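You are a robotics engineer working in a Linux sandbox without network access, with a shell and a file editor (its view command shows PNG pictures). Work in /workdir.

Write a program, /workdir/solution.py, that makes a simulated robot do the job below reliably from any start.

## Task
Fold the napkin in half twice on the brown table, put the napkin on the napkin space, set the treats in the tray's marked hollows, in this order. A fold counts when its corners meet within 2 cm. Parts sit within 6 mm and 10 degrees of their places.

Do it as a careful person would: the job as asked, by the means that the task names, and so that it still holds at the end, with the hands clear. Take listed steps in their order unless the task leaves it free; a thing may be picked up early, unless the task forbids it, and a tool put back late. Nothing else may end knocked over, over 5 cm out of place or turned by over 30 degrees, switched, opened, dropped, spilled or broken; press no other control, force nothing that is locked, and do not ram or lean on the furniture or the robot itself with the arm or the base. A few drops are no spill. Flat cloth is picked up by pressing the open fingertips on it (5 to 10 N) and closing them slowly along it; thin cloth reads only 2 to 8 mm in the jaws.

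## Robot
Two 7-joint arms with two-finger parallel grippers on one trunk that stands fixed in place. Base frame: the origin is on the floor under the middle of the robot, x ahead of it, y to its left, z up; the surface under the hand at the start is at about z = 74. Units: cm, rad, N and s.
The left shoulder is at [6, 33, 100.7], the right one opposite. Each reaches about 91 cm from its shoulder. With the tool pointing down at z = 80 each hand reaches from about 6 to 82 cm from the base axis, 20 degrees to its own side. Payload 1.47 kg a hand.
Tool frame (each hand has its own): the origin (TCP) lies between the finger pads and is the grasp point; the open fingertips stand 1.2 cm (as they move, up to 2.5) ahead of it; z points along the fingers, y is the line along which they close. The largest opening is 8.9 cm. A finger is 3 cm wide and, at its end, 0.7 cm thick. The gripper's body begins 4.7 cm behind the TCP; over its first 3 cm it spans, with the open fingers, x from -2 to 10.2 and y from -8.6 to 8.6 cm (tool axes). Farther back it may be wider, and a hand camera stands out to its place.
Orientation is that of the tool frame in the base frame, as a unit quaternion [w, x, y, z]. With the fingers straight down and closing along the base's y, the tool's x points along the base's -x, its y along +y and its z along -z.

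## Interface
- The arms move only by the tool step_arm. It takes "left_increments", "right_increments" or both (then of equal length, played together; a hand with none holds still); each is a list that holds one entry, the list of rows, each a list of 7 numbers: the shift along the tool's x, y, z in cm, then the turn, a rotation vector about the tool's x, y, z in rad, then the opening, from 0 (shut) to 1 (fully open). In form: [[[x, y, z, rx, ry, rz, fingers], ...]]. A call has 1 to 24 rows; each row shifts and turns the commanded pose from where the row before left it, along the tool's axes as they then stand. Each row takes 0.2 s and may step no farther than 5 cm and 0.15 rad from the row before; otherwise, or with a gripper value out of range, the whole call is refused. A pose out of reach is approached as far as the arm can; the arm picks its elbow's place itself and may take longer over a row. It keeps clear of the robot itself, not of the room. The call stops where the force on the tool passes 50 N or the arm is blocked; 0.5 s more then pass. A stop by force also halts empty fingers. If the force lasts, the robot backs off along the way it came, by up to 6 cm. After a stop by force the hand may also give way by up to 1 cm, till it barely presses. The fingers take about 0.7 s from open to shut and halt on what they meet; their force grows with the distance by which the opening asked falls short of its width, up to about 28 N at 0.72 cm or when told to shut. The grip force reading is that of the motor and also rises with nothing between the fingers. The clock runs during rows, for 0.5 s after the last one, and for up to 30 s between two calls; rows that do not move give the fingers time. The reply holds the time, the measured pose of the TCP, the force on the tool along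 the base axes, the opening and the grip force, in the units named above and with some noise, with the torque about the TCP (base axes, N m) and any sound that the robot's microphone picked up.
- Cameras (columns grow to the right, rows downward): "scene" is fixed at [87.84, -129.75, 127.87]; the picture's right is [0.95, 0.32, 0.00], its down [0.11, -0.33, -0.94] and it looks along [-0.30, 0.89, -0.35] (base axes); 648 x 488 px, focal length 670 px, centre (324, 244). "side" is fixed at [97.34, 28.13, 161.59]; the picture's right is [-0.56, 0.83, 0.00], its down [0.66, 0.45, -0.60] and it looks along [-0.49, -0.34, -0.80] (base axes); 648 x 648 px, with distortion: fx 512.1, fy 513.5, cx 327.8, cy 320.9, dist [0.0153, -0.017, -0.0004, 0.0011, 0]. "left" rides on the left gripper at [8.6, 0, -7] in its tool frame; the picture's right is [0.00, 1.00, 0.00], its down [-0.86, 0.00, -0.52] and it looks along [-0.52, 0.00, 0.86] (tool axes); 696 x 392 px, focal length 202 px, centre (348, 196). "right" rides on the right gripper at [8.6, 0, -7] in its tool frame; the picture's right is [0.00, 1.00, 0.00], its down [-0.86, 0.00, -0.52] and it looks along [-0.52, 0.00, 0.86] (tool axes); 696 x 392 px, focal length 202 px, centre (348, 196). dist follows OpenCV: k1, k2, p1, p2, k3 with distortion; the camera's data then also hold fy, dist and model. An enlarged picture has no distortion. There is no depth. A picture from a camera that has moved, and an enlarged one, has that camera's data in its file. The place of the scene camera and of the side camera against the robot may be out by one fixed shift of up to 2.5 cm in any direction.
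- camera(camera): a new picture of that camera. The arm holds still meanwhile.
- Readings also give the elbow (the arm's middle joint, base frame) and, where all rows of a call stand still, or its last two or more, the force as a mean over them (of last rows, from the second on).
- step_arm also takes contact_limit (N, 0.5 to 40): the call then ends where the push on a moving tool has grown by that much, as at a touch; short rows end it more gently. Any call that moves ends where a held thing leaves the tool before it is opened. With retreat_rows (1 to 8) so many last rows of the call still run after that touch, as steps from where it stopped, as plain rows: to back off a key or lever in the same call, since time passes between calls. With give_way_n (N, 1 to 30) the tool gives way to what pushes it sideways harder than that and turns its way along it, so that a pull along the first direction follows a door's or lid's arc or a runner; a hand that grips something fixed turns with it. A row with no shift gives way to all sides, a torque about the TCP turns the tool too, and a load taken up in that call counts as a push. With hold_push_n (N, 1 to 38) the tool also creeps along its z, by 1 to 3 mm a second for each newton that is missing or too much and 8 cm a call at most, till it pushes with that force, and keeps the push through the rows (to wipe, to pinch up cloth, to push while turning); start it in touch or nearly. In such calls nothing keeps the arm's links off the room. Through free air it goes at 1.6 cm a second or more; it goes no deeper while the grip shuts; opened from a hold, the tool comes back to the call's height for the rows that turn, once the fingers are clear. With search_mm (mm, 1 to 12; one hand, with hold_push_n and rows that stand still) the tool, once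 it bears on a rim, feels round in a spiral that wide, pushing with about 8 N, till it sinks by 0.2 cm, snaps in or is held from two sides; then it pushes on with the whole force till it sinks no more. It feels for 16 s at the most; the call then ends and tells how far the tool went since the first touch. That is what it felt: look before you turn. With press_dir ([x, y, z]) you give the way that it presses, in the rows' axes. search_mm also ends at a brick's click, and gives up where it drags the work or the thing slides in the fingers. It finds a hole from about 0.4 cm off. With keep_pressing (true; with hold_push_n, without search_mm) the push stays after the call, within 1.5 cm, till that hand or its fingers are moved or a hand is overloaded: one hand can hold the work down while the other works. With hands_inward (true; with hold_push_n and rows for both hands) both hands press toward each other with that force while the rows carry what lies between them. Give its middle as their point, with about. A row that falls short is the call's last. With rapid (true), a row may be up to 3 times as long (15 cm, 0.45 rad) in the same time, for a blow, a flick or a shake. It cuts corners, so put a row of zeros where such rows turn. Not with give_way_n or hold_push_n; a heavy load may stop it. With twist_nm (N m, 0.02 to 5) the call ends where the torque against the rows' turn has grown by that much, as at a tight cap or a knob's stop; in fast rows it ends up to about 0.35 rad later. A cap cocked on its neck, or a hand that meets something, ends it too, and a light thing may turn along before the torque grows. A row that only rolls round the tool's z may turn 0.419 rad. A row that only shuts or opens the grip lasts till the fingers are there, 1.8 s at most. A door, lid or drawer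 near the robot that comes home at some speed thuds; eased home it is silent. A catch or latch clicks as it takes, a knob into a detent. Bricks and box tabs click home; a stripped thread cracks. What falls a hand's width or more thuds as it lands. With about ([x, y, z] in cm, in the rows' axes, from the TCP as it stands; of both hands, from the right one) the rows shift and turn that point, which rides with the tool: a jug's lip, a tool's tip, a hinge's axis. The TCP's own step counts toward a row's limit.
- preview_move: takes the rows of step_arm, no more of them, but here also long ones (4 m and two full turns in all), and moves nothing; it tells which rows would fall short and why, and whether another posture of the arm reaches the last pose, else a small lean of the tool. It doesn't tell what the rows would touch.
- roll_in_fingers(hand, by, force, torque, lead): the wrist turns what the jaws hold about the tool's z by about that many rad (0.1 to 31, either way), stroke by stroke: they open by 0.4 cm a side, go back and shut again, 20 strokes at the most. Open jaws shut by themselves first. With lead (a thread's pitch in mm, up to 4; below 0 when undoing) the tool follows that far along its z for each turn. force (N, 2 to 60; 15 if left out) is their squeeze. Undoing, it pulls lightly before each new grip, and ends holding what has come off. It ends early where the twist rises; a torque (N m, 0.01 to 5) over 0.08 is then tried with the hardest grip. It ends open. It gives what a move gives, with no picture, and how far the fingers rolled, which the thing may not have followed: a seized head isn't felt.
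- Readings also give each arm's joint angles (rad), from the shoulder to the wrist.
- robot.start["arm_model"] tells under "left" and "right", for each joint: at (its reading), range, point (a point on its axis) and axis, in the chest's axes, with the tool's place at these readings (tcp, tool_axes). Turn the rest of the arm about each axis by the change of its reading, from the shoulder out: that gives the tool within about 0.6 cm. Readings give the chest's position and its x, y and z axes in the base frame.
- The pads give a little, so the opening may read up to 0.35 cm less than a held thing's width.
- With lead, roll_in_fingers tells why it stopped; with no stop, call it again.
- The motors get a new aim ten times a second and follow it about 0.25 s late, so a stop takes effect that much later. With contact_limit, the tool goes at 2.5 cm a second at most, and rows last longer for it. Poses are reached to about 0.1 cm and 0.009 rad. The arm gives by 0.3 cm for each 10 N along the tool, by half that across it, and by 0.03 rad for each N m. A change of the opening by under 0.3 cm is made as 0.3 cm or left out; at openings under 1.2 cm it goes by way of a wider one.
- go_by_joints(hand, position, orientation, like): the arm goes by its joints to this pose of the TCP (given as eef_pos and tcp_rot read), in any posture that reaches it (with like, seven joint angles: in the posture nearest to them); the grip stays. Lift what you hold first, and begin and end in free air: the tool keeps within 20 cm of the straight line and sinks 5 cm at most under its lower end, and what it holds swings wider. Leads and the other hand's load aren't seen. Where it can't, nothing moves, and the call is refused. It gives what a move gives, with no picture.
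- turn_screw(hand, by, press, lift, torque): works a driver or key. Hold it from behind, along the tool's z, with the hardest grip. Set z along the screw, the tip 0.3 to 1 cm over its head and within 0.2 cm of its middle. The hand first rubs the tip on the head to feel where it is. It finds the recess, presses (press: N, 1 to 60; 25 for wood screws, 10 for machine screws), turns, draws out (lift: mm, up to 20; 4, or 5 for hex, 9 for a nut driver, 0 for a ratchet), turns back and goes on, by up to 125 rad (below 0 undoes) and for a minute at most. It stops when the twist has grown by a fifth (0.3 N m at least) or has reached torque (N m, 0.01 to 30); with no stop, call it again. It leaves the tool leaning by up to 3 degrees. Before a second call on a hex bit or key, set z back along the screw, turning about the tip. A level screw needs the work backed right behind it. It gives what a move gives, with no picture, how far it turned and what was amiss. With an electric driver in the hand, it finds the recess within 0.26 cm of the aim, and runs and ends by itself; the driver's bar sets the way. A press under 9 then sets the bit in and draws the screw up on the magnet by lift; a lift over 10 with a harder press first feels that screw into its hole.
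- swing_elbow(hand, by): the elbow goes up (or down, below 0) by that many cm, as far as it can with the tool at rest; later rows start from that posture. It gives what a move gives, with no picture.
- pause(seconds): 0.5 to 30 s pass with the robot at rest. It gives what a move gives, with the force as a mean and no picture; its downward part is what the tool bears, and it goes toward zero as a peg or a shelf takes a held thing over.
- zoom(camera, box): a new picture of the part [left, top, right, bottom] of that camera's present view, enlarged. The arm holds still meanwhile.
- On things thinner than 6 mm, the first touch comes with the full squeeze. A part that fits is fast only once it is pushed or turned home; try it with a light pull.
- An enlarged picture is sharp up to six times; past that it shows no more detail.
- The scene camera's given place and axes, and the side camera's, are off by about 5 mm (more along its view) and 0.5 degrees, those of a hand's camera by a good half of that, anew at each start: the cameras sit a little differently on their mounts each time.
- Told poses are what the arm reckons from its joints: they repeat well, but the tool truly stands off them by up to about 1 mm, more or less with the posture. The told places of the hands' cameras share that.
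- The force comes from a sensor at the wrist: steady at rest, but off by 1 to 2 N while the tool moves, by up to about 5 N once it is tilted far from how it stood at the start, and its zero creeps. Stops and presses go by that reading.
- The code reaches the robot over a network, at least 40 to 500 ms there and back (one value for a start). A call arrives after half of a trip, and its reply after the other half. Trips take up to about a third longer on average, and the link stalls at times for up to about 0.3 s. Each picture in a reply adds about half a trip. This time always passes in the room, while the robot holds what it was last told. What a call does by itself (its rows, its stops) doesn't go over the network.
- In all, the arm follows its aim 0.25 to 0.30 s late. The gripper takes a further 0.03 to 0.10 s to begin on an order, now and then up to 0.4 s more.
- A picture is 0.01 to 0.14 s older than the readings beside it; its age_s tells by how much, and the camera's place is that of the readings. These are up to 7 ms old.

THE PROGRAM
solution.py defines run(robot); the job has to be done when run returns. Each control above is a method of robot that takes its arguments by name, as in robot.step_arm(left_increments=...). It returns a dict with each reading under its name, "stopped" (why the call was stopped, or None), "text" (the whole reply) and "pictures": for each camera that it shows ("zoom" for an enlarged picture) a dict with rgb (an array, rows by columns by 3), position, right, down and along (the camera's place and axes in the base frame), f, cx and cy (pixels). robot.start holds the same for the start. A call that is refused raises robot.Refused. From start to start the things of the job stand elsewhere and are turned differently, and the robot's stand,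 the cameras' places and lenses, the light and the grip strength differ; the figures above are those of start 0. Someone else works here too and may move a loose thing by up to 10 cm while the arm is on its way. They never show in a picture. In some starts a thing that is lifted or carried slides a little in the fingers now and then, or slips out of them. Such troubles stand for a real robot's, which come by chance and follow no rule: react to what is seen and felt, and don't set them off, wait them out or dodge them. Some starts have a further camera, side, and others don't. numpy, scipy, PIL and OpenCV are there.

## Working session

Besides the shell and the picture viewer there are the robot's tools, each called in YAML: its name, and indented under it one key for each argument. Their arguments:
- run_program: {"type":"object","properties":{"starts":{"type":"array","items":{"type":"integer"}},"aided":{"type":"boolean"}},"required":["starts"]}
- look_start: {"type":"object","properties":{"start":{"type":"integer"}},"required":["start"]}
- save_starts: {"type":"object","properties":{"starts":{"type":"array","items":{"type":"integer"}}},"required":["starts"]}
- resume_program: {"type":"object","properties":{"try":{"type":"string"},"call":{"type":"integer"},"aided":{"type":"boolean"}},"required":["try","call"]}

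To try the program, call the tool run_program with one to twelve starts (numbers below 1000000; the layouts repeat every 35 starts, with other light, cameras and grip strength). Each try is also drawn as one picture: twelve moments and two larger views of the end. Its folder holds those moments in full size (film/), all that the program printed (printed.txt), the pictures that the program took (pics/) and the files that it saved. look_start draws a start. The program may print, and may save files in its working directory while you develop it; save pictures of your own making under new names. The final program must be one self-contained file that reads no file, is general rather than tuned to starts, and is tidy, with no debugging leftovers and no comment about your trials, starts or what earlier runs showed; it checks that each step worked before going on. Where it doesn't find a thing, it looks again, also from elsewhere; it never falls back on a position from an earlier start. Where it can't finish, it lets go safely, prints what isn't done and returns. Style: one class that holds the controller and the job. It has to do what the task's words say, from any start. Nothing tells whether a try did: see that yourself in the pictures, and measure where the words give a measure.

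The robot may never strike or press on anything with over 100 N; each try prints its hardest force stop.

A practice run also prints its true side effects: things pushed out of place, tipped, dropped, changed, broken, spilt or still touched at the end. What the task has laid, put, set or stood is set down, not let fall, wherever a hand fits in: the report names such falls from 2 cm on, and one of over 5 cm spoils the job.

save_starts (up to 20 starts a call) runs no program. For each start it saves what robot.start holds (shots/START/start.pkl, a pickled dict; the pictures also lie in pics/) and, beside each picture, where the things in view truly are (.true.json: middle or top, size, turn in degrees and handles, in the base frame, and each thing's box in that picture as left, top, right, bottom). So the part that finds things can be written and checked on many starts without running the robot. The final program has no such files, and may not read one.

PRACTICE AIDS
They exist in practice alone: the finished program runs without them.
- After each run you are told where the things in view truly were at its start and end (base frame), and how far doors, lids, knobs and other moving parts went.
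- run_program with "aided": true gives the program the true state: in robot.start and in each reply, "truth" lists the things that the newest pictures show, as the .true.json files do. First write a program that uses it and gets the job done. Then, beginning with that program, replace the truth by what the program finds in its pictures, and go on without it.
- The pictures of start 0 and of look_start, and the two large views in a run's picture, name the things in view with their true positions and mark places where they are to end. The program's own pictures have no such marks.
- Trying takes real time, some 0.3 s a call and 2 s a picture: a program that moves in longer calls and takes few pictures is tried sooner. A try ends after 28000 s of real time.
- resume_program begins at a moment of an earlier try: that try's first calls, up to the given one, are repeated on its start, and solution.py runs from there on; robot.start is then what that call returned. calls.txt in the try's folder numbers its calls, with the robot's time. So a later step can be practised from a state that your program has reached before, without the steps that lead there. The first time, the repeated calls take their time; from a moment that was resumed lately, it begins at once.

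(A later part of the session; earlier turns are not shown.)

```bash
cd /workdir; cat src/b_motion.py src/c_camera.py src/d_napkin_vision.py src/f_survey.py src/i_job.py; cat al.py means.py
```

```text
class TreatTrayJob:
    def __init__(self, robot):
        self.robot = robot
        self.now = robot.start
        self.chest = np.array(robot.start['chest position'], float)
        self.opening = {h: min(FULL_OPENING, robot.start[h + '_grip_width']) for h in HANDS}
        self.mount = {h: np.zeros(6) for h in HANDS}
        self.tray = None  # middle, bearing
        self.napkin = None  # middle, bearing, size; its creases lie ahead and to the right
        self.bounds = None  # lowest and highest corner of the area that is known to be table
        self.treats, self.seated = {}, set()

    # ---------------------------------------------------------------- arms

    def call(self, control, **arguments):
        reply = getattr(self.robot, control)(**arguments)
        if 'left_eef_pos' in reply:
            self.now = reply
        return reply

    def pose(self, hand):
        w, x, y, z = self.now[hand + '_tcp_rot']
        return np.array(self.now[hand + '_eef_pos'], float), Rotation.from_quat([x, y, z, w]).as_matrix()

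    def width(self, hand):
        return self.now[hand + '_grip_width']

    def shoulder(self, hand):
        return self.chest + self.robot.start['arm_model'][hand]['point'][0]

    def outward(self, hand, point):
        return bearing(point - self.shoulder(hand))

    def spare_reach(self, hand, position, axes):
        """Length left in the arm at this pose, below zero when it is out of reach."""
        span = position - 24.7 * axes[:, 2] - self.shoulder(hand)
        along = span @ axes[:, 2]
        return 64.9 - np.hypot(along, np.sqrt(span @ span - along ** 2) - 7.6)

    def strain(self, hand, position, axes):
        """By how much a pose is too far from the shoulder, or too near to it or to the rest of the robot."""
        wrist, spare = position - 24.7 * axes[:, 2], self.spare_reach(hand, position, axes)
        other = apart(wrist, self.shoulder(HANDS[hand == 'left']))
        return max(1 - spare, (spare - 42) / 2, (22 - other) / 4,
                   (self.chest[0] + 17 - wrist[0]) / 4 * (abs(wrist[1]) < 33), 0)

    def posture(self, hand, position, axes):
        """Joint angles for a pose, with the elbow up and the wrist far from its limits."""
        model = self.robot.start['arm_model'][hand]
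        points, directions = np.array(model['point']) + self.chest, np.array(model['axis'], float)
        low, high = np.array(model['range']).T
        angles = REST_POSTURE.copy()
        for step in range(80):
            rotation, shift, joints = np.eye(3), np.zeros(3), []
            for point, axis, change in zip(points, directions, angles - model['at']):
                joints.append((rotation @ point + shift, rotation @ axis))
                local = turn(axis, np.degrees(change))
                shift, rotation = shift + rotation @ (point - local @ point), rotation @ local
            tcp = rotation @ (self.chest + model['tcp']) + shift
            twist = Rotation.from_matrix(axes @ np.array(model['tool_axes']) @ rotation.T).as_rotvec()
            error = np.r_[(position - tcp) / 30, twist]
            if step >= 40 and np.linalg.norm(error) < 2e-3:
                break
            jacobian = np.array([np.r_[np.cross(a, tcp - p) / 30, a] for p, a in joints]).T
            inverse = jacobian.T @ np.linalg.inv(jacobian @ jacobian.T + 1e-3 * np.eye(6))
            change = inverse @ error
            if step < 40:
                change += 0.3 * (np.eye(7) - inverse @ jacobian) @ (REST_POSTURE - angles)
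            angles = np.clip(angles + change / max(1, np.abs(change).max() / 0.4), low + 0.08, high - 0.08)
        return angles

    def follow(self, waypoints, step=4.0, **options):
        """Move through waypoints {hand: (position, axes, opening or None)}; True if the last was reached."""
        last = {h: self.pose(h) for h in waypoints[0]}
        rows = {h: [] for h in last}
        for waypoint in waypoints:
            twists = {h: Rotation.from_matrix(last[h][1].T @ waypoint[h][1]).as_rotvec() for h in last}
            count = int(np.ceil(max(max(np.linalg.norm(waypoint[h][0] - last[h][0]) / step,
                                        np.linalg.norm(twists[h]) / 0.14, 0.5) for h in last)))
            for hand, (position, axes, opening) in waypoint.items():
                if opening is not None:
                    self.opening[hand] = opening
                shift, frame = (position - last[hand][0]) / count, last[hand][1]
                for _ in range(count):
                    row = np.r_[frame.T @ shift, twists[hand] / count, self.opening[hand] / FULL_OPENING]
                    rows[hand].append(row.tolist())
                    frame = frame @ Rotation.from_rotvec(twists[hand] / count).as_matrix()
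                last[hand] = position, axes
        for first in range(0, len(rows[hand]), 24):
            increments = {h + '_increments': [rows[h][first:first + 24]] for h in rows}
            if self.call('step_arm', **increments, **options)['stopped']:
                return False
        return all(self.is_at(h, *last[h]) for h in last)

    def is_at(self, hand, position, axes):
        here, frame = self.pose(hand)
        return np.linalg.norm(here - position) < 0.6 and Rotation.from_matrix(frame.T @ axes).magnitude() < 0.05

    def move(self, hand, position, axes=None, opening=None, **options):
        axes = self.pose(hand)[1] if axes is None else axes
        return self.follow([{hand: (position, axes, opening)}], **options)

    def set_opening(self, hand, openings):
        position, axes = self.pose(hand)
        self.follow([{hand: (position, axes, opening)} for opening in openings])

    def aloft(self, hand, position, axes):
        """A place above all things on the table, over this one or as near to that as the arm reaches."""
        high = at(position, max(position[2], TABLE + 20))
        return high - 1.2 * max(0, 1 - self.spare_reach(hand, high, axes)) * heading(self.outward(hand, high))

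    def travel(self, hand, position, axes, opening=None):
        """Bring an empty hand to a pose in free air, in a good posture."""
        if self.pose(hand)[0][2] < TABLE + 19:
            self.move(hand, self.aloft(hand, *self.pose(hand)))
        high = self.aloft(hand, position, axes)
        x, y, z, w = Rotation.from_matrix(axes).as_quat().tolist()
        try:
            self.call('go_by_joints', hand=hand, position=high.tolist(), orientation=[w, x, y, z],
                      like=self.posture(hand, high, axes).tolist())
        except self.robot.Refused:
            self.move(hand, high, axes)
        if opening is None and self.is_at(hand, position, axes):
            return True
        return self.follow([{hand: (high, axes, opening)}, {hand: (position, axes, None)}])

    def park(self, hand):
        side = 1 if hand == 'left' else -1
        self.travel(hand, self.shoulder(hand) + [36, 14 * side, 10], pointing_down(20 * side), FULL_OPENING)

    # ------------------------------------------------------------- cameras

    def projection(self, picture, mount=None):
        """3 x 4 camera matrix of a hand's picture, with the camera's mounting error taken out."""
        mount = self.mount[picture['hand']] if mount is None else mount
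        told = np.array([picture['right'], picture['down'], picture['along']])
        axes = Rotation.from_rotvec(mount[3:]).as_matrix() @ told
        lens = np.array([[picture['f'], 0, picture['cx'] - 0.5], [0, picture['f'], picture['cy'] - 0.5], [0, 0, 1]])
        return lens @ np.c_[axes, -axes @ (picture['position'] + told.T @ mount[:3])]

    def pixels(self, picture, points, mount=None):
        matrix = self.projection(picture, mount)
        seen = np.asarray(points) @ matrix[:, :3].T + matrix[:, 3]
        return seen[..., :2] / seen[..., 2:]

    def on_plane(self, picture, pixels, z):
        matrix = self.projection(picture)
        inverse = np.linalg.inv(matrix[:, :3])
        eye = -inverse @ matrix[:, 3]
        pixels = np.asarray(pixels, float)
        rays = np.concatenate([pixels, np.ones_like(pixels[..., :1])], axis=-1) @ inverse.T
        return eye + rays * (z - eye[2]) / rays[..., 2:]

    def shoot(self, hand, target, radius):
        """Enlarged picture of a ball of this radius round the target, from where the hand is."""
        position, axes = self.pose(hand)
        corners = target + radius * np.array([heading(a) for a in range(0, 360, 30)])
        x, y, z = ((corners - position) @ axes - CAMERA_IN_TOOL).T
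        depth = np.maximum(0.856 * z - 0.517 * x, 1)
        lens = self.robot.start['pictures'][hand]
        size = np.array(lens['rgb'].shape[1::-1])
        seen = lens['f'] * np.c_[y, -0.856 * x - 0.517 * z] / depth[:, None] + [lens['cx'], lens['cy']]
        low, high = np.clip(seen.min(0), 0, size), np.clip(seen.max(0), 0, size)
        extent = size * np.clip(np.max((high - low) / size), 1 / 6, 1)
        low = np.clip((low + high - extent) / 2, 0, size - extent)
        reply = self.call('zoom', camera=hand, box=np.r_[low, low + extent].round().astype(int).tolist())
        return dict(reply['pictures']['zoom'], hand=hand)

    def viewpoint(self, hand, target, distance, swing=0., slant=0.):
        """Pose from which the camera sees the target; swing turns the hand, slant leans it aside and out of glare."""
        out = self.outward(hand, target)
        overhead = leaning(out + 90, slant) @ leaning(out + swing + 180, 14) @ pointing_down(out + swing)
        for lean in range(0, 50, 4):
            axes = leaning(out + 180, lean) @ overhead
            position = target - axes @ (distance * CLEAR_RAY + CAMERA_IN_TOOL)
            if self.spare_reach(hand, position, axes) > 2:
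                break
        return position, axes

    def look(self, hand, target, radius, distance, swing=0., slant=0.):
        self.travel(hand, *self.viewpoint(hand, target, distance, swing, slant))
        return self.shoot(hand, target, radius)

    def sample(self, picture, points, blur=0.):
        """Colours at a 2-D array of places, smoothed over about blur cm; NaN outside the picture."""
        image = picture['rgb'].astype(np.float32)
        sigma = blur * picture['f'] / np.linalg.norm(points.reshape(-1, 3).mean(0) - picture['position'])
        if sigma > 0.3:
            image = cv2.GaussianBlur(image, (0, 0), sigma)
        return cv2.remap(image, self.pixels(picture, points).astype(np.float32), None, cv2.INTER_LINEAR,
                         borderValue=(np.nan,) * 3)

    def top_view(self, picture, centre, angle, half, scale):
        """The picture laid flat on the centre's level: rows run along the bearing, columns to its left."""
        along, across = (np.arange(-round(h * scale), round(h * scale) + 1) / scale for h in half)
        places = centre + along[:, None, None] * heading(angle) + across[None, :, None] * heading(angle + 90)
        return self.sample(picture, places, 0.4 / scale), places

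    # ------------------------------------------------------ seeing the napkin

    def find_napkin(self, picture, size, near, radius, angles):
        """Middle and bearing of the napkin's top layer of this size, on the level of near, or None."""
        along, across = (np.arange(-side / 2 - 1, side / 2 + 1.1, 0.4) for side in size)
        template = plaid(along - (NAPKIN - size[0]) / 2, across + (NAPKIN - size[1]) / 2)
        template[np.abs(along) > size[0] / 2] = template[:, np.abs(across) > size[1] / 2] = 0.2
        fits = []
        for angle in angles:
            view, places = self.top_view(picture, near, angle, np.divide(size, 2) + 1 + radius, 2.5)
            score, index = best_match(redness(view), template)
            fits.append((score, place_of(places, index), angle))
        score, middle, angle = max(fits, key=lambda fit: fit[0])
        self.note('napkin', size, score, middle, angle)
        return (middle, angle) if score > 0.5 else None

    def stray_cloth(self, picture, middle, angle, size):
        """Area of the red cloth that shows more than a fold's tolerance outside the top layer."""
        view, places = self.top_view(picture, middle, angle, np.divide(size, 2) + 3, 5)
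        red, beyond = redness(view), outside(places, middle, angle, size)
        limit = (np.nanpercentile(red[beyond < 0], 75) + np.nanmedian(red[beyond > 2])) / 2
        return np.sum(red[beyond > 2] > limit) / 25

    def crossing(self, picture, near, angle, slack=1.3):
        """The crossing of two bands that lies near a place, on that place's level, or None."""
        steps = np.arange(-2, 2.01, 0.1)
        view, places = self.top_view(picture, near, angle, (2 + slack,) * 2, 10)
        score, index = best_match(redness(view), plaid(steps, steps))
        found = place_of(places, index)
        whole = not np.isnan(view[tuple(slice(max(0, round(i) - 18), round(i) + 19) for i in index)]).any()
        return found if score > 0.7 and whole and np.abs(index / 10 - 2 - slack).max() < slack - 0.05 else None

    def calibrate(self, hand, pictures, middle, angle):
        """Find how a hand's camera truly sits on its mount, from several views of the plaid."""
        grid = np.array([middle + PITCH * (i * heading(angle) + k * heading(angle + 90))
                         for i in range(-2, 3) for k in range(-2, 3)])
        sightings = []
        for picture in pictures:
            found = [self.crossing(picture, place, angle) for place in grid]
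            seen = [n for n, place in enumerate(found) if place is not None]
            if len(seen) >= 6:
                sightings.append((picture, seen, self.pixels(picture, [found[n] for n in seen])))

        def residuals(values):
            mount, offsets = values[:6] * MOUNT_ERROR, values[6:].reshape(-1, 3)
            parts = [values[:6], (offsets / [20, 20, 0.05]).ravel()]
            for picture, seen, pixels in sightings:
                weight = np.linalg.norm(picture['position'] - middle) / picture['f'] / 0.03
                parts.append((self.pixels(picture, (grid + offsets)[seen], mount) - pixels).ravel() * weight)
            return np.concatenate(parts)

        fit = optimize.least_squares(residuals, np.zeros(6 + grid.size), method='lm')
        fit = optimize.least_squares(residuals, fit.x, loss='soft_l1', x_scale='jac', max_nfev=30)
        if len(sightings) < 3 or np.median(np.abs(fit.fun)) > 2 or np.abs(fit.x[:6]).max() > 5:
            return False
        self.mount[hand] = fit.x[:6] * MOUNT_ERROR
        return True

    # ---------------------------------------------------------- looking round

    def survey(self):
        """Find the napkin, the tray and the treats, and calibrate both hand cameras on the napkin."""
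        self.park('right')
        for x, y in (52, 22), (45, 40), (62, 5), (45, -5):
            left_view = self.look('left', np.array([x, y, TABLE]), 30, 56)
            napkin = self.find_napkin(left_view, OPEN, np.array([x, y, TABLE]), 28, range(135, 225, 2))
            if napkin:
                break
        else:
            raise Failed('I cannot find the napkin')
        for hand in HANDS:
            if hand == 'right':
                self.park('left')
            for attempt in range(3):
                middle, angle = napkin
                sideways = heading(self.outward(hand, middle) + 90)
                views = []
                for shift, distance, swing in (-7, 42, -90), (0, 30, 0), (7, 42, 90), (-8, 48, 20):
                    self.travel(hand, *self.viewpoint(hand, middle + shift * sideways, distance + 2 * attempt, swing))
                    views.append(self.shoot(hand, middle, 19))
                if self.calibrate(hand, views, middle, angle):
                    break
                view = self.look(hand, middle, 30, 50)
                napkin = self.find_napkin(view, OPEN, middle, 15, range(135, 225, 2)) or napkin
        for x, y in (52, -25), (45, -45), (45, -5), (65, -25):
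            right_view = self.look('right', np.array([x, y, TABLE]), 30, 56)
            if self.find_tray(right_view, (x, y), 32):
                break
        else:
            raise Failed('I cannot find the tray')
        self.napkin = *napkin, OPEN
        self.note_treats(right_view, (x + 10, y))
        self.refresh(WANTED)
        things = np.r_[placed(rectangle(*OPEN), *napkin), self.things()]
        self.bounds = things[:, :2].min(0), things[:, :2].max(0)

    def view_tray(self, along=0., distance=44):
        """Look at the tray afresh, aiming this far along it from its middle; gives the picture."""
        for farther, swing in (0, 0), (10, 40), (14, -40):
            target = placed((along, 0), *self.tray)
            view = self.look('right', target, 0.6 * (distance + farther), distance + farther, swing)
            if self.find_tray(view, self.tray[0], 12 + farther):
                return view
        raise Failed('I cannot find the tray any more')

    def hollow(self, name, z):
        return at(placed(TREATS[name].hollow, *self.tray), z)

    def obstacles(self, but=None):
        return np.concatenate([np.zeros((0, 3))] + [surface(name, *place) for name, place in self.treats.items()
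                                                    if name != but])

    def things(self, but=None):
        return np.r_[self.obstacles(but), placed(rectangle(*TRAY_SIZE)[::3], *self.tray)]

    # ------------------------------------------------------------------- job

    def withdraw(self, hand):
        """Set down whatever a hand still holds, and take it clear of the table."""
        if 0.05 < self.width(hand) and self.opening[hand] < self.width(hand) and self.now[hand + '_finger_force'] > 1.5:
            self.move(hand, at(self.pose(hand)[0], TABLE + 3), step=0.5, contact_limit=5)
            self.set_opening(hand, np.linspace(self.width(hand), min(self.width(hand) + 3, FULL_OPENING), 5))
        self.park(hand)

    def work(self):
        steps = {'look round': self.survey,
                 'fold the napkin in half': lambda: self.fold(FIRST_FOLD),
                 'fold it in half again': lambda: self.fold(SECOND_FOLD),
                 'put it on the napkin space': self.move_napkin,
                 'set the treats in their hollows': self.set_treats}
        for number, step in enumerate(steps.values()):
            try:
                step()
            except (Failed, self.robot.Refused) as trouble:
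                print(f"{trouble}. Not done: {'; '.join(list(steps)[number:])}.")
                break
        else:
            print('The napkin lies folded on its space and all treats sit in their hollows.')
        for hand in HANDS:
            self.withdraw(hand)

    def note(self, *a):
        pass


def run(robot):
    TreatTrayJob(robot).work()
"""per run: corner offsets (along | across, about their mean) of strip, square, tray"""
import sys,glob,re,numpy as np
f=lambda x:' '.join('%4.1f'%v for v in x)
for p in sys.argv[1:]:
  out=[]
  for r in sorted(glob.glob(f'runs/{p}_*')):
    t=open(r+'/log.txt').read(); v=re.search(r' VAR (.*)',t); line=''
    for k in 'strip','square','tray':
        m=re.findall(r'CLOTH %s gap ([\d.]+) along \[(.*?)\] across \[(.*?)\].*top ([\d.]+)'%k,t)
        if not m: continue
        m=m[-1] if k!='strip' else m[0]; al,ac=np.array(m[1].split(),float),np.array(m[2].split(),float)
        if k=='strip': line+=' %s /%s'%(f([al[0]-al[3],al[1]-al[2]]),f([ac[0]-ac[3],ac[1]-ac[2]]))
        else: line+=' | %s /%s =%.1f'%(f(al-al.mean()),f(ac-ac.mean()),float(m[0]))
    out.append('%-4s %4s'%(v and v[1],r.split('start')[1])+line+(' ^%.1f'%(float(m[3])-74.8) if m else ''))
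  print('\n'.join(sorted(out)))
import sys,glob,re,numpy as np
np.set_printoptions(precision=2,suppress=True,linewidth=200,floatmode='fixed')
for p in sys.argv[1:]:
  D={}
  for r in sorted(glob.glob(f'runs/{p.split(":")[0]}_*')):
    try: t=open(r+'/log.txt').read()
    except: continue
    v=re.search(r' VAR (.*)',t); v=v[1] if v and ':' in p else ''
    for k in 'strip','square','tray':
        m=re.findall(r'CLOTH %s gap ([\d.]+) along \[(.*?)\] across \[(.*?)\].*top ([\d.]+)'%k,t)
        if not m: continue
        m=m[-1] if k!='strip' else m[0]; al,ac=np.array(m[1].split(),float),np.array(m[2].split(),float)
        if k=='strip': x=[al[0]-al[3],al[1]-al[2],ac[0]-ac[3],ac[1]-ac[2],ac[3],ac[2]]
        else: x=np.r_[al-al.mean(),ac-ac.mean()]
        if float(m[0])<3: D.setdefault((k,v),[]).append(np.r_[x,float(m[0])])
  for k in sorted(D,key=lambda k:(k[1],['strip','square','tray'].index(k[0]))):
    X=np.array(D[k]); print(p,'%-7s %-6s'%k,len(X),X.mean(0),'sd',X.std(0))
```

```bash
cd /workdir
cat exp/corner.py; cat reg.py; python means.py 044 048 049: 051 054 055; python al.py 044 048 051 054
```

```text
plain_scooping=scooping
def use_corner():
    global scooping,CARRYING
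    def scooping(middle,toward,ahead,opening,rise=0.):
        return plain_scooping(placed((0,-.4),middle,toward-45),toward-45,ahead+(3 if ahead>8 else Dev.tipin-4.8),opening,rise)
    CARRYING=CARRYING._replace(length=19.3)
class Dev(Dev):
    tipin=6.9; corner=False; side=0
    def park(s,h):
        if s.napkin[2]==SQUARE: TreatTrayJob.park(s,h)
    def scoop(s,depth):
        m,a,z=s.napkin; s.napkin=placed((0,s.side),m,a),a,z
        try: return super().scoop(depth)
        finally: s.napkin=m,a,z
    def plan_transfer(self,start,toward):
        if not self.corner:
            return [(p+self.side*heading(d+90),d,l) for p,d,l in super().plan_transfer(start,toward)]
        space=at(placed(NAPKIN_SPACE,*self.tray),TRAY_FLOOR); d=135+wrap(self.tray[1]-180,90)+(0 if 0 else 0); d=135+wrap(self.tray[1],90)
        return laying(CARRYING,start,toward,placed((7.6,0),space,d),d,25,TRAY_TOP+CARRYING.length+2.5)
    def move_napkin(self):
        if not self.corner: return super().move_napkin()
        for attempt in range(3):
            middle,toward=self.see_napkin()
            if self.scoop(3.2+.4*attempt): break
        else: raise Failed('no scoop')
        self.snapshot('scoop',middle,14); toward-=45
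        steps=self.plan_transfer(placed((-3,0),middle,toward),toward)
        self.lead(CARRYING,[(middle+10*UP,toward,0),steps[0]])
        self.lay(CARRYING,steps)
        self.napkin=at(placed(NAPKIN_SPACE,*self.tray),TRAY_FLOOR+.2),steps[-1][1]+45,SQUARE
        self.see_napkin()
        self.note('landed',(np.array(self.T['napkin']['centre'])-placed(NAPKIN_SPACE,*self.tray))@np.c_[heading(steps[-1][1]),heading(steps[-1][1]+90)])
import sys,glob,re,numpy as np
np.set_printoptions(precision=2,suppress=True,linewidth=200,floatmode='fixed')
def modes(al,ac):
    out=[]
    for x in (al+ac)/2**.5,(al-ac)/2**.5: out+=[(x[0]+x[3]-x[1]-x[2])/2,x[3]-x[0],x[2]-x[1]]
    return np.array(out)
A=lambda s:np.array(s.split(),float)
R={}
for p in sys.argv[1:]:
  for r in sorted(glob.glob(f'runs/{p.split(":")[0]}_*')):
    t=open(r+'/log.txt').read(); v=re.search(r' VAR (.*)',t)[1] if ':' in p else ''
    g=lambda k:re.findall(r'CLOTH %s gap ([\d.]+) along \[(.*?)\] across \[(.*?)\] z \[(.*?)\]'%k,t)
    sq,tr=g('square'),g('tray'); off=re.findall(r'OFF (\w+) gap ([\d.]+) along \[(.*?)\] across \[(.*?)\] z \[(.*?)\]',t)
    if not tr or float(tr[0][0])>2.8 or float(sq[0][0])>2.2: continue
    R.setdefault(v,[]).append(dict(sq=modes(A(sq[-1][1]),A(sq[-1][2])),tr=modes(A(tr[0][1]),A(tr[0][2])),z=A(tr[0][3])-74.8,g=(float(sq[-1][0]),float(tr[0][0])),
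      off=[modes(A(o[4] if A(o[2]).mean()>-6 else o[2]),A(o[3])) for o in off]))
print('modes: tang U-L 3-0 2-1 | radial U-L 3-0 2-1')
for v,D in R.items():
    S,T=np.array([d['sq'] for d in D]),np.array([d['tr'] for d in D])
    print('==',v,len(D),'gaps',np.mean([d['g'] for d in D],0),'z',np.mean([d['z'] for d in D],0))
    print('square',S.mean(0),S.std(0)); print('tray  ',T.mean(0),T.std(0)); print('change',(T-S).mean(0),(T-S).std(0))
    print('slope ',np.array([np.polyfit(S[:,i],T[:,i],1)[0] for i in range(6)]))
    n=max(len(d['off']) for d in D)
    for k in range(n):
        X=np.array([d['off'][k]-d['sq'] for d in D if len(d['off'])==n]); Y=np.array([d['tr']-d['off'][k] for d in D if len(d['off'])==n])
        print(' off%d-sq'%k,X.mean(0),X.std(0),' tray-off sd',Y.std(0))
044 strip          12 [ 0.00  0.20 -0.42  0.07  7.83  7.88  0.54] sd [0.29 0.22 0.17 0.18 0.05 0.04 0.25]
044 square         12 [-0.04 -0.53  0.07  0.50 -0.29 -0.09  0.21  0.17  1.35] sd [0.22 0.19 0.21 0.35 0.25 0.33 0.27 0.32 0.46]
044 tray           12 [-0.09 -0.29 -0.05  0.43 -0.17 -0.26  0.15  0.28  1.48] sd [0.27 0.35 0.27 0.35 0.33 0.47 0.35 0.37 0.43]
048 strip          12 [ 0.00  0.07 -0.19  0.11  7.85  7.79  0.33] sd [0.12 0.15 0.18 0.18 0.13 0.14 0.07]
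048 square         12 [-0.09 -0.41  0.06  0.44 -0.06 -0.13  0.09  0.10  1.25] sd [0.28 0.30 0.33 0.25 0.29 0.20 0.34 0.32 0.31]
048 tray           12 [-0.24 -0.21  0.13  0.33 -0.00 -0.11  0.07  0.05  1.46] sd [0.39 0.28 0.50 0.35 0.36 0.24 0.42 0.41 0.55]
049: strip   p14    6 [-0.02 -0.15 -0.23  0.12  7.83  7.87  0.37] sd [0.18 0.14 0.30 0.04 0.05 0.05 0.16]
049: square  p14    1 [-0.28 -0.08  0.02  0.32  0.03 -0.17  0.12  0.03  0.67] sd [0.00 0.00 0.00 0.00 0.00 0.00 0.00 0.00 0.00]
049: strip   slow   6 [-0.10 -0.03 -0.10  0.20  7.83  7.85  0.31] sd [0.08 0.09 0.23 0.10 0.05 0.05 0.15]
049: square  slow   6 [-0.24 -0.04  0.15  0.13  0.01  0.04  0.04 -0.09  0.71] sd [0.13 0.24 0.23 0.09 0.16 0.24 0.17 0.24 0.25]
051 strip          12 [ 0.00  0.02 -0.19  0.12  7.83  7.87  0.48] sd [0.19 0.21 0.21 0.28 0.05 0.05 0.15]
051 square         12 [-0.24 -0.02  0.03  0.22 -0.14  0.03  0.12 -0.02  1.04] sd [0.18 0.28 0.21 0.29 0.35 0.32 0.44 0.31 0.35]
051 tray           12 [-0.40  0.30  0.05  0.06 -0.05 -0.09  0.06  0.07  1.58] sd [0.33 0.35 0.43 0.50 0.39 0.32 0.54 0.41 0.39]
054 strip          12 [ 0.08 -0.03 -0.15  0.07  7.83  7.82  0.32] sd [0.20 0.12 0.19 0.18 0.12 0.17 0.12]
054 square         12 [ 0.12 -0.57 -0.12  0.58  0.02 -0.32  0.15  0.15  1.45] sd [0.37 0.40 0.19 0.26 0.31 0.34 0.30 0.25 0.61]
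054 tray           12 [ 0.01 -0.39 -0.08  0.46  0.16 -0.49  0.10  0.22  1.56] sd [0.45 0.45 0.32 0.25 0.25 0.35 0.25 0.33 0.46]
055 strip          4 [ 0.05  0.05 -0.30  0.03  7.85  7.80  0.36] sd [0.18 0.18 0.14 0.16 0.11 0.21 0.09]
055 square         4 [-0.02 -0.40  0.05  0.38  0.01 -0.29  0.13  0.16  1.63] sd [0.35 0.52 0.20 0.36 0.32 0.46 0.19 0.38 0.30]
055 tray           4 [-0.05 -0.28  0.10  0.22  0.01 -0.24  0.14  0.09  1.74] sd [0.30 0.53 0.49 0.41 0.24 0.53 0.21 0.61 0.44]
1     841 -0.1  0.0 /-0.6 -0.1 | -0.2 -0.8 -0.2  1.2 /-0.5 -0.2  0.5  0.3 =2.1 | -0.6 -0.2  0.3  0.7 /-0.3 -0.7  0.8  0.3 =1.6 ^2.7
1     876  0.1  0.1 /-0.3  0.0 |  0.2 -0.7 -0.0  0.6 / 0.0 -0.5 -0.0  0.5 =1.7 |  0.3 -0.5 -0.2  0.4 / 0.1 -0.4  0.1  0.2 =1.2 ^2.4
10    850 -0.9  0.5 /-0.8  0.3 | -0.4 -0.4  0.0  0.8 /-0.7  0.3  0.4  0.1 =1.7 | -0.3 -0.3  0.2  0.5 /-0.9  0.2  0.8 -0.1 =1.8 ^2.4
10    885  0.2  0.6 /-0.3  0.2 | -0.1 -0.7  0.4  0.5 / 0.1 -0.8 -0.2  0.7 =2.0 |  0.0 -0.8  0.2  0.5 / 0.3 -1.2  0.0  0.8 =2.3 ^2.4
11    851  0.2  0.4 /-0.2  0.0 | -0.1 -0.3  0.3  0.0 /-0.1  0.1  0.1 -0.2 =0.6 | -0.0  0.1  0.3 -0.3 / 0.2  0.1 -0.1 -0.2 =0.6 ^1.9
13    853  0.1 -0.2 /-0.5  0.2 |  0.0 -0.5 -0.1  0.5 /-0.4  0.1  0.3  0.1 =1.0 | -0.2 -0.1  0.2  0.0 /-0.4 -0.0  0.5 -0.0 =0.9 ^1.7
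15    855 -0.1  0.0 /-0.6  0.4 | -0.2 -0.5 -0.1  0.8 /-0.4 -0.1 -0.2  0.5 =1.4 | -0.4 -0.3 -0.1  1.0 /-0.2 -0.5 -0.3  0.9 =1.9 ^2.5
18    858  0.3  0.0 /-0.4 -0.2 |  0.5 -0.2 -0.1 -0.0 /-0.1 -0.3  0.2  0.0 =0.7 |  0.1  0.6 -0.6 -0.0 / 0.1 -0.3 -0.1  0.4 =1.3 ^2.2
2     842  0.1  0.3 /-0.3 -0.2 | -0.1 -0.3  0.5 -0.0 /-0.3  0.4 -0.0 -0.0 =0.9 | -0.1 -0.3 -0.2  0.4 /-0.5  0.6 -0.2  0.1 =1.2 ^1.9
3     843  0.0  0.3 /-0.4  0.0 |  0.1 -0.8  0.1  0.6 /-0.3 -0.4  0.1  0.4 =1.6 |  0.1 -0.5 -0.2  0.5 / 0.0 -0.6 -0.1  0.7 =1.7 ^2.7
6     846  0.1  0.2 /-0.3  0.1 | -0.2 -0.4  0.2  0.5 /-0.5 -0.0  0.8 -0.2 =1.3 | -0.2 -0.5  0.0  0.5 /-0.1 -0.5  0.2  0.5 =1.7 ^2.8
6     881  0.0  0.2 /-0.3  0.1 |  0.1 -0.7 -0.1  0.5 /-0.5  0.2  0.4 -0.2 =1.3 |  0.2 -0.7 -0.4  0.8 /-0.3  0.2  0.2 -0.2 =1.6 ^2.0
0    1015 -0.2 -0.1 /-0.3  0.4 | -0.2 -0.4  0.5  0.1 / 0.2  0.0 -0.2  0.0 =0.9 | -0.3 -0.6  0.2  0.7 /-0.1 -0.1  0.0  0.1 =1.4 ^1.7
1    1016  0.1  0.2 /-0.2 -0.1 |  0.0 -0.6  0.1  0.5 /-0.7  0.0  0.7 -0.1 =1.3 | -1.0 -0.1  1.4 -0.3 /-0.7  0.2  0.7 -0.3 =2.9 ^2.1
10   1025  0.0  0.3 /-0.1  0.3 | -0.7 -0.8  0.4  0.9 /-0.6  0.0  0.5  0.1 =1.8 | -0.8 -0.3  0.2  0.8 /-0.6 -0.1  0.2  0.6 =2.0 ^2.0
11   1026  0.1  0.2 / 0.1  0.2 | -0.1 -0.6  0.4  0.1 / 0.2 -0.4  0.3 -0.2 =1.2 |  0.0 -0.2 -0.2  0.2 / 0.2  0.1  0.2 -0.5 =0.7 ^2.4
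12   1027 -0.1  0.0 /-0.3 -0.2 | -0.4  0.1 -0.5  0.7 / 0.0 -0.2 -0.4  0.5 =1.6 | -0.7  0.5 -0.1  0.2 /-0.1  0.1 -0.4  0.3 =1.2 ^2.7
2    1017  0.1  0.1 /-0.3  0.1 |  0.4 -0.7 -0.3  0.7 / 0.1 -0.5 -0.3  0.6 =1.8 |  0.3 -0.4 -0.2  0.4 / 0.3 -0.4 -0.2  0.3 =1.1 ^1.8
3    1018 -0.2 -0.1 /-0.3  0.3 | -0.0 -0.4 -0.0  0.5 /-0.1 -0.0 -0.1  0.3 =1.0 | -0.2 -0.3 -0.3  0.7 / 0.0 -0.6 -0.1  0.6 =1.6 ^3.2
4    1019  0.0 -0.2 /-0.4  0.0 |  0.3 -0.2 -0.2  0.3 / 0.2 -0.4  0.0  0.1 =0.8 |  0.2 -0.3  0.3 -0.2 / 0.6 -0.4 -0.3  0.2 =1.1 ^1.9
5    1020  0.2  0.3 / 0.1 -0.1 | -0.2 -0.2  0.2  0.3 / 0.1 -0.1  0.5 -0.6 =1.2 | -0.2 -0.3  0.3  0.2 / 0.2 -0.2  0.8 -0.7 =1.7 ^3.9
6    1021 -0.1  0.0 /-0.4  0.2 | -0.3  0.1 -0.2  0.3 /-0.3  0.2 -0.0  0.2 =0.9 | -0.3  0.1 -0.4  0.7 / 0.0  0.0 -0.3  0.3 =1.3 ^3.4
7    1022  0.0  0.1 / 0.1  0.1 |  0.1 -0.7  0.5  0.2 / 0.1 -0.2  0.3 -0.3 =1.2 | -0.2 -0.5  0.6  0.0 /-0.2  0.1  0.6 -0.6 =1.3 ^2.3
8    1023  0.1  0.1 /-0.3  0.1 |  0.1 -0.6 -0.2  0.6 / 0.1 -0.3 -0.2  0.4 =1.4 |  0.3 -0.1 -0.4  0.4 / 0.4 -0.0 -0.4  0.1 =1.1 ^3.2
lane90 1226  0.3  0.3 /-0.1 -0.5 |  0.2 -0.6  0.1  0.3 / 0.0 -0.3  0.5 -0.3 =1.1 | -0.7  0.5  0.8 -0.5 / 0.1 -0.5  0.5 -0.2 =1.5 ^2.9
lane90 1235 -0.1  0.1 / 0.0  0.4 | -0.3  0.1  0.0  0.2 /-0.1  0.3 -0.2  0.1 =0.6 | -0.4 -0.0  0.2  0.3 / 0.1 -0.3 -0.0  0.3 =0.8 ^2.0
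lane90 1236 -0.2 -0.2 /-0.7 -0.1 | -0.4  0.1  0.1  0.2 /-0.7  0.3  0.4 -0.1 =1.2 | -0.9  0.2  0.3  0.5 /-0.7 -0.2  0.1  0.8 =2.0 ^2.2
lane90 1296  0.2  0.1 / 0.1 -0.1 | -0.3 -0.2  0.3  0.1 / 0.4 -0.6 -0.3  0.4 =1.0 |  0.1 -0.2 -0.3  0.6 / 0.4 -0.3 -0.6  0.4 =1.4 ^2.9
lane90 1297  0.2 -0.3 /-0.2  0.2 | -0.1  0.3 -0.3  0.2 /-0.3  0.2 -0.1  0.1 =0.7 | -0.6  0.7 -0.3  0.2 /-0.5  0.5 -0.3  0.3 =1.6 ^1.7
lane90 1305 -0.2  0.1 /-0.3  0.5 | -0.3 -0.4  0.1  0.5 /-0.1  0.0  0.0  0.0 =0.9 | -0.8  0.6  0.1  0.1 / 0.0  0.0 -0.1  0.1 =1.9 ^2.5
steep 1191  0.3 -0.4 /-0.3  0.2 | -0.1  0.5 -0.0 -0.2 /-0.5  0.5  0.4 -0.3 =1.2 | -0.1  0.7 -0.1 -0.6 /-0.2  0.3  0.2 -0.4 =1.6 ^3.1
steep 1200 -0.1  0.2 / 0.0  0.4 | -0.3  0.0  0.2  0.1 /-0.2  0.3  0.2 -0.3 =0.7 | -0.2  0.5 -0.0 -0.3 /-0.2  0.3  0.5 -0.5 =1.2 ^1.9
steep 1201 -0.2  0.1 /-0.1 -0.1 | -0.3  0.1  0.3 -0.1 / 0.0 -0.4  0.5 -0.2 =0.8 | -0.3  0.4  0.3 -0.3 / 0.2 -0.5  0.5 -0.2 =1.1 ^2.4
steep 1261  0.0 -0.1 /-0.4  0.0 | -0.3  0.2  0.1  0.0 /-0.5  0.2  0.5 -0.2 =1.1 | -0.8  0.6  0.8 -0.6 /-0.7  0.0  1.1 -0.5 =2.3 ^2.7
steep 1262 -0.1  0.1 /-0.2  0.1 | -0.6 -0.2 -0.1  0.8 /-0.2 -0.0  0.6 -0.3 =1.3 | -0.2 -0.3 -0.5  1.0 / 0.2 -0.2 -0.1  0.2 =1.7 ^3.0
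steep 1270 -0.1  0.2 /-0.1  0.4 | -0.1 -0.1 -0.4  0.6 / 0.5 -0.3 -1.0  0.7 =1.9 |  0.1  0.0 -0.6  0.5 / 0.6 -0.0 -1.0  0.6 =1.9 ^3.5
0      22  0.1  0.0 /-0.1 -0.1 |  0.1 -0.7 -0.1  0.8 /-0.1 -0.6  0.4  0.2 =1.8 |  0.1 -0.3 -0.4  0.6 / 0.4 -1.2  0.0  0.7 =2.1 ^2.8
0      24  0.1  0.0 / 0.0 -0.2 |  0.0 -0.6 -0.1  0.6 / 0.3 -0.5 -0.1  0.4 =1.6 | -0.1 -0.6  0.1  0.5 / 0.1 -0.7  0.1  0.3 =1.5 ^2.0
0      26  0.0 -0.1 /-0.2  0.2 | -0.4  0.1 -0.1  0.4 /-0.2  0.0  0.2 -0.1 =0.8 | -0.9  0.6 -0.1  0.3 /-0.4 -0.1  0.3  0.1 =1.5 ^2.1
0      27  0.3  0.0 / 0.0  0.0 |  0.4 -1.1  0.3  0.3 / 0.0 -0.6  0.4  0.0 =1.7 |  0.7 -0.9 -0.0  0.3 / 0.3 -0.5  0.5 -0.2 =1.7 ^2.2
0      28  0.2 -0.2 /-0.5  0.3 |  0.2 -0.4 -0.2  0.5 /-0.2 -0.2  0.2  0.2 =1.1 |  0.2 -0.5 -0.4  0.6 / 0.2 -0.2 -0.2  0.2 =1.3 ^2.9
0      31  0.2  0.1 /-0.2  0.2 |  0.7 -1.4 -0.3  0.9 / 0.7 -0.9 -0.5  0.8 =2.9 |  0.2 -1.1  0.6  0.3 / 0.6 -0.9  0.1  0.3 =2.3 ^2.7
1    1352 -0.5 -0.2 /-0.2  0.3 | -0.7 -0.2 -0.3  1.1 /-0.6  0.3  0.2  0.0 =1.9 | -0.8  0.2 -0.5  1.1 /-0.2 -0.3 -0.4  0.8 =2.2 ^2.2
1    1356  0.0  0.0 / 0.2  0.1 | -0.0 -0.0 -0.1  0.2 /-0.1  0.1  0.0 -0.1 =0.4 |  0.1 -0.2 -0.2  0.2 / 0.1 -0.1  0.0 -0.1 =0.9 ^2.3
1    1361  0.0 -0.1 /-0.4  0.1 |  0.4 -0.7 -0.2  0.6 / 0.3 -0.4 -0.1  0.2 =1.5 |  0.5 -0.7 -0.2  0.5 / 0.3 -0.3  0.2 -0.2 =1.2 ^2.4
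1    1389  0.3  0.2 / 0.1 -0.3 |  0.3 -0.4 -0.1  0.4 /-0.0 -0.1  0.4 -0.2 =0.8 |  0.4 -0.3 -0.3  0.3 / 0.3 -0.1 -0.1 -0.0 =0.8 ^1.4
1    1393  0.2  0.1 /-0.2  0.1 | -0.0 -0.8  0.2  0.7 /-0.1 -0.5  0.6  0.1 =1.6 | -0.1 -0.7  0.2  0.6 / 0.0 -0.6  0.5  0.1 =1.4 ^2.9
1    1394  0.1 -0.2 /-0.3  0.2 |  0.4 -0.6 -0.4  0.5 / 0.2 -0.5 -0.0  0.2 =1.3 | -0.2 -0.3  0.4  0.2 / 0.1 -0.9  0.1  0.5 =1.6 ^2.6
```

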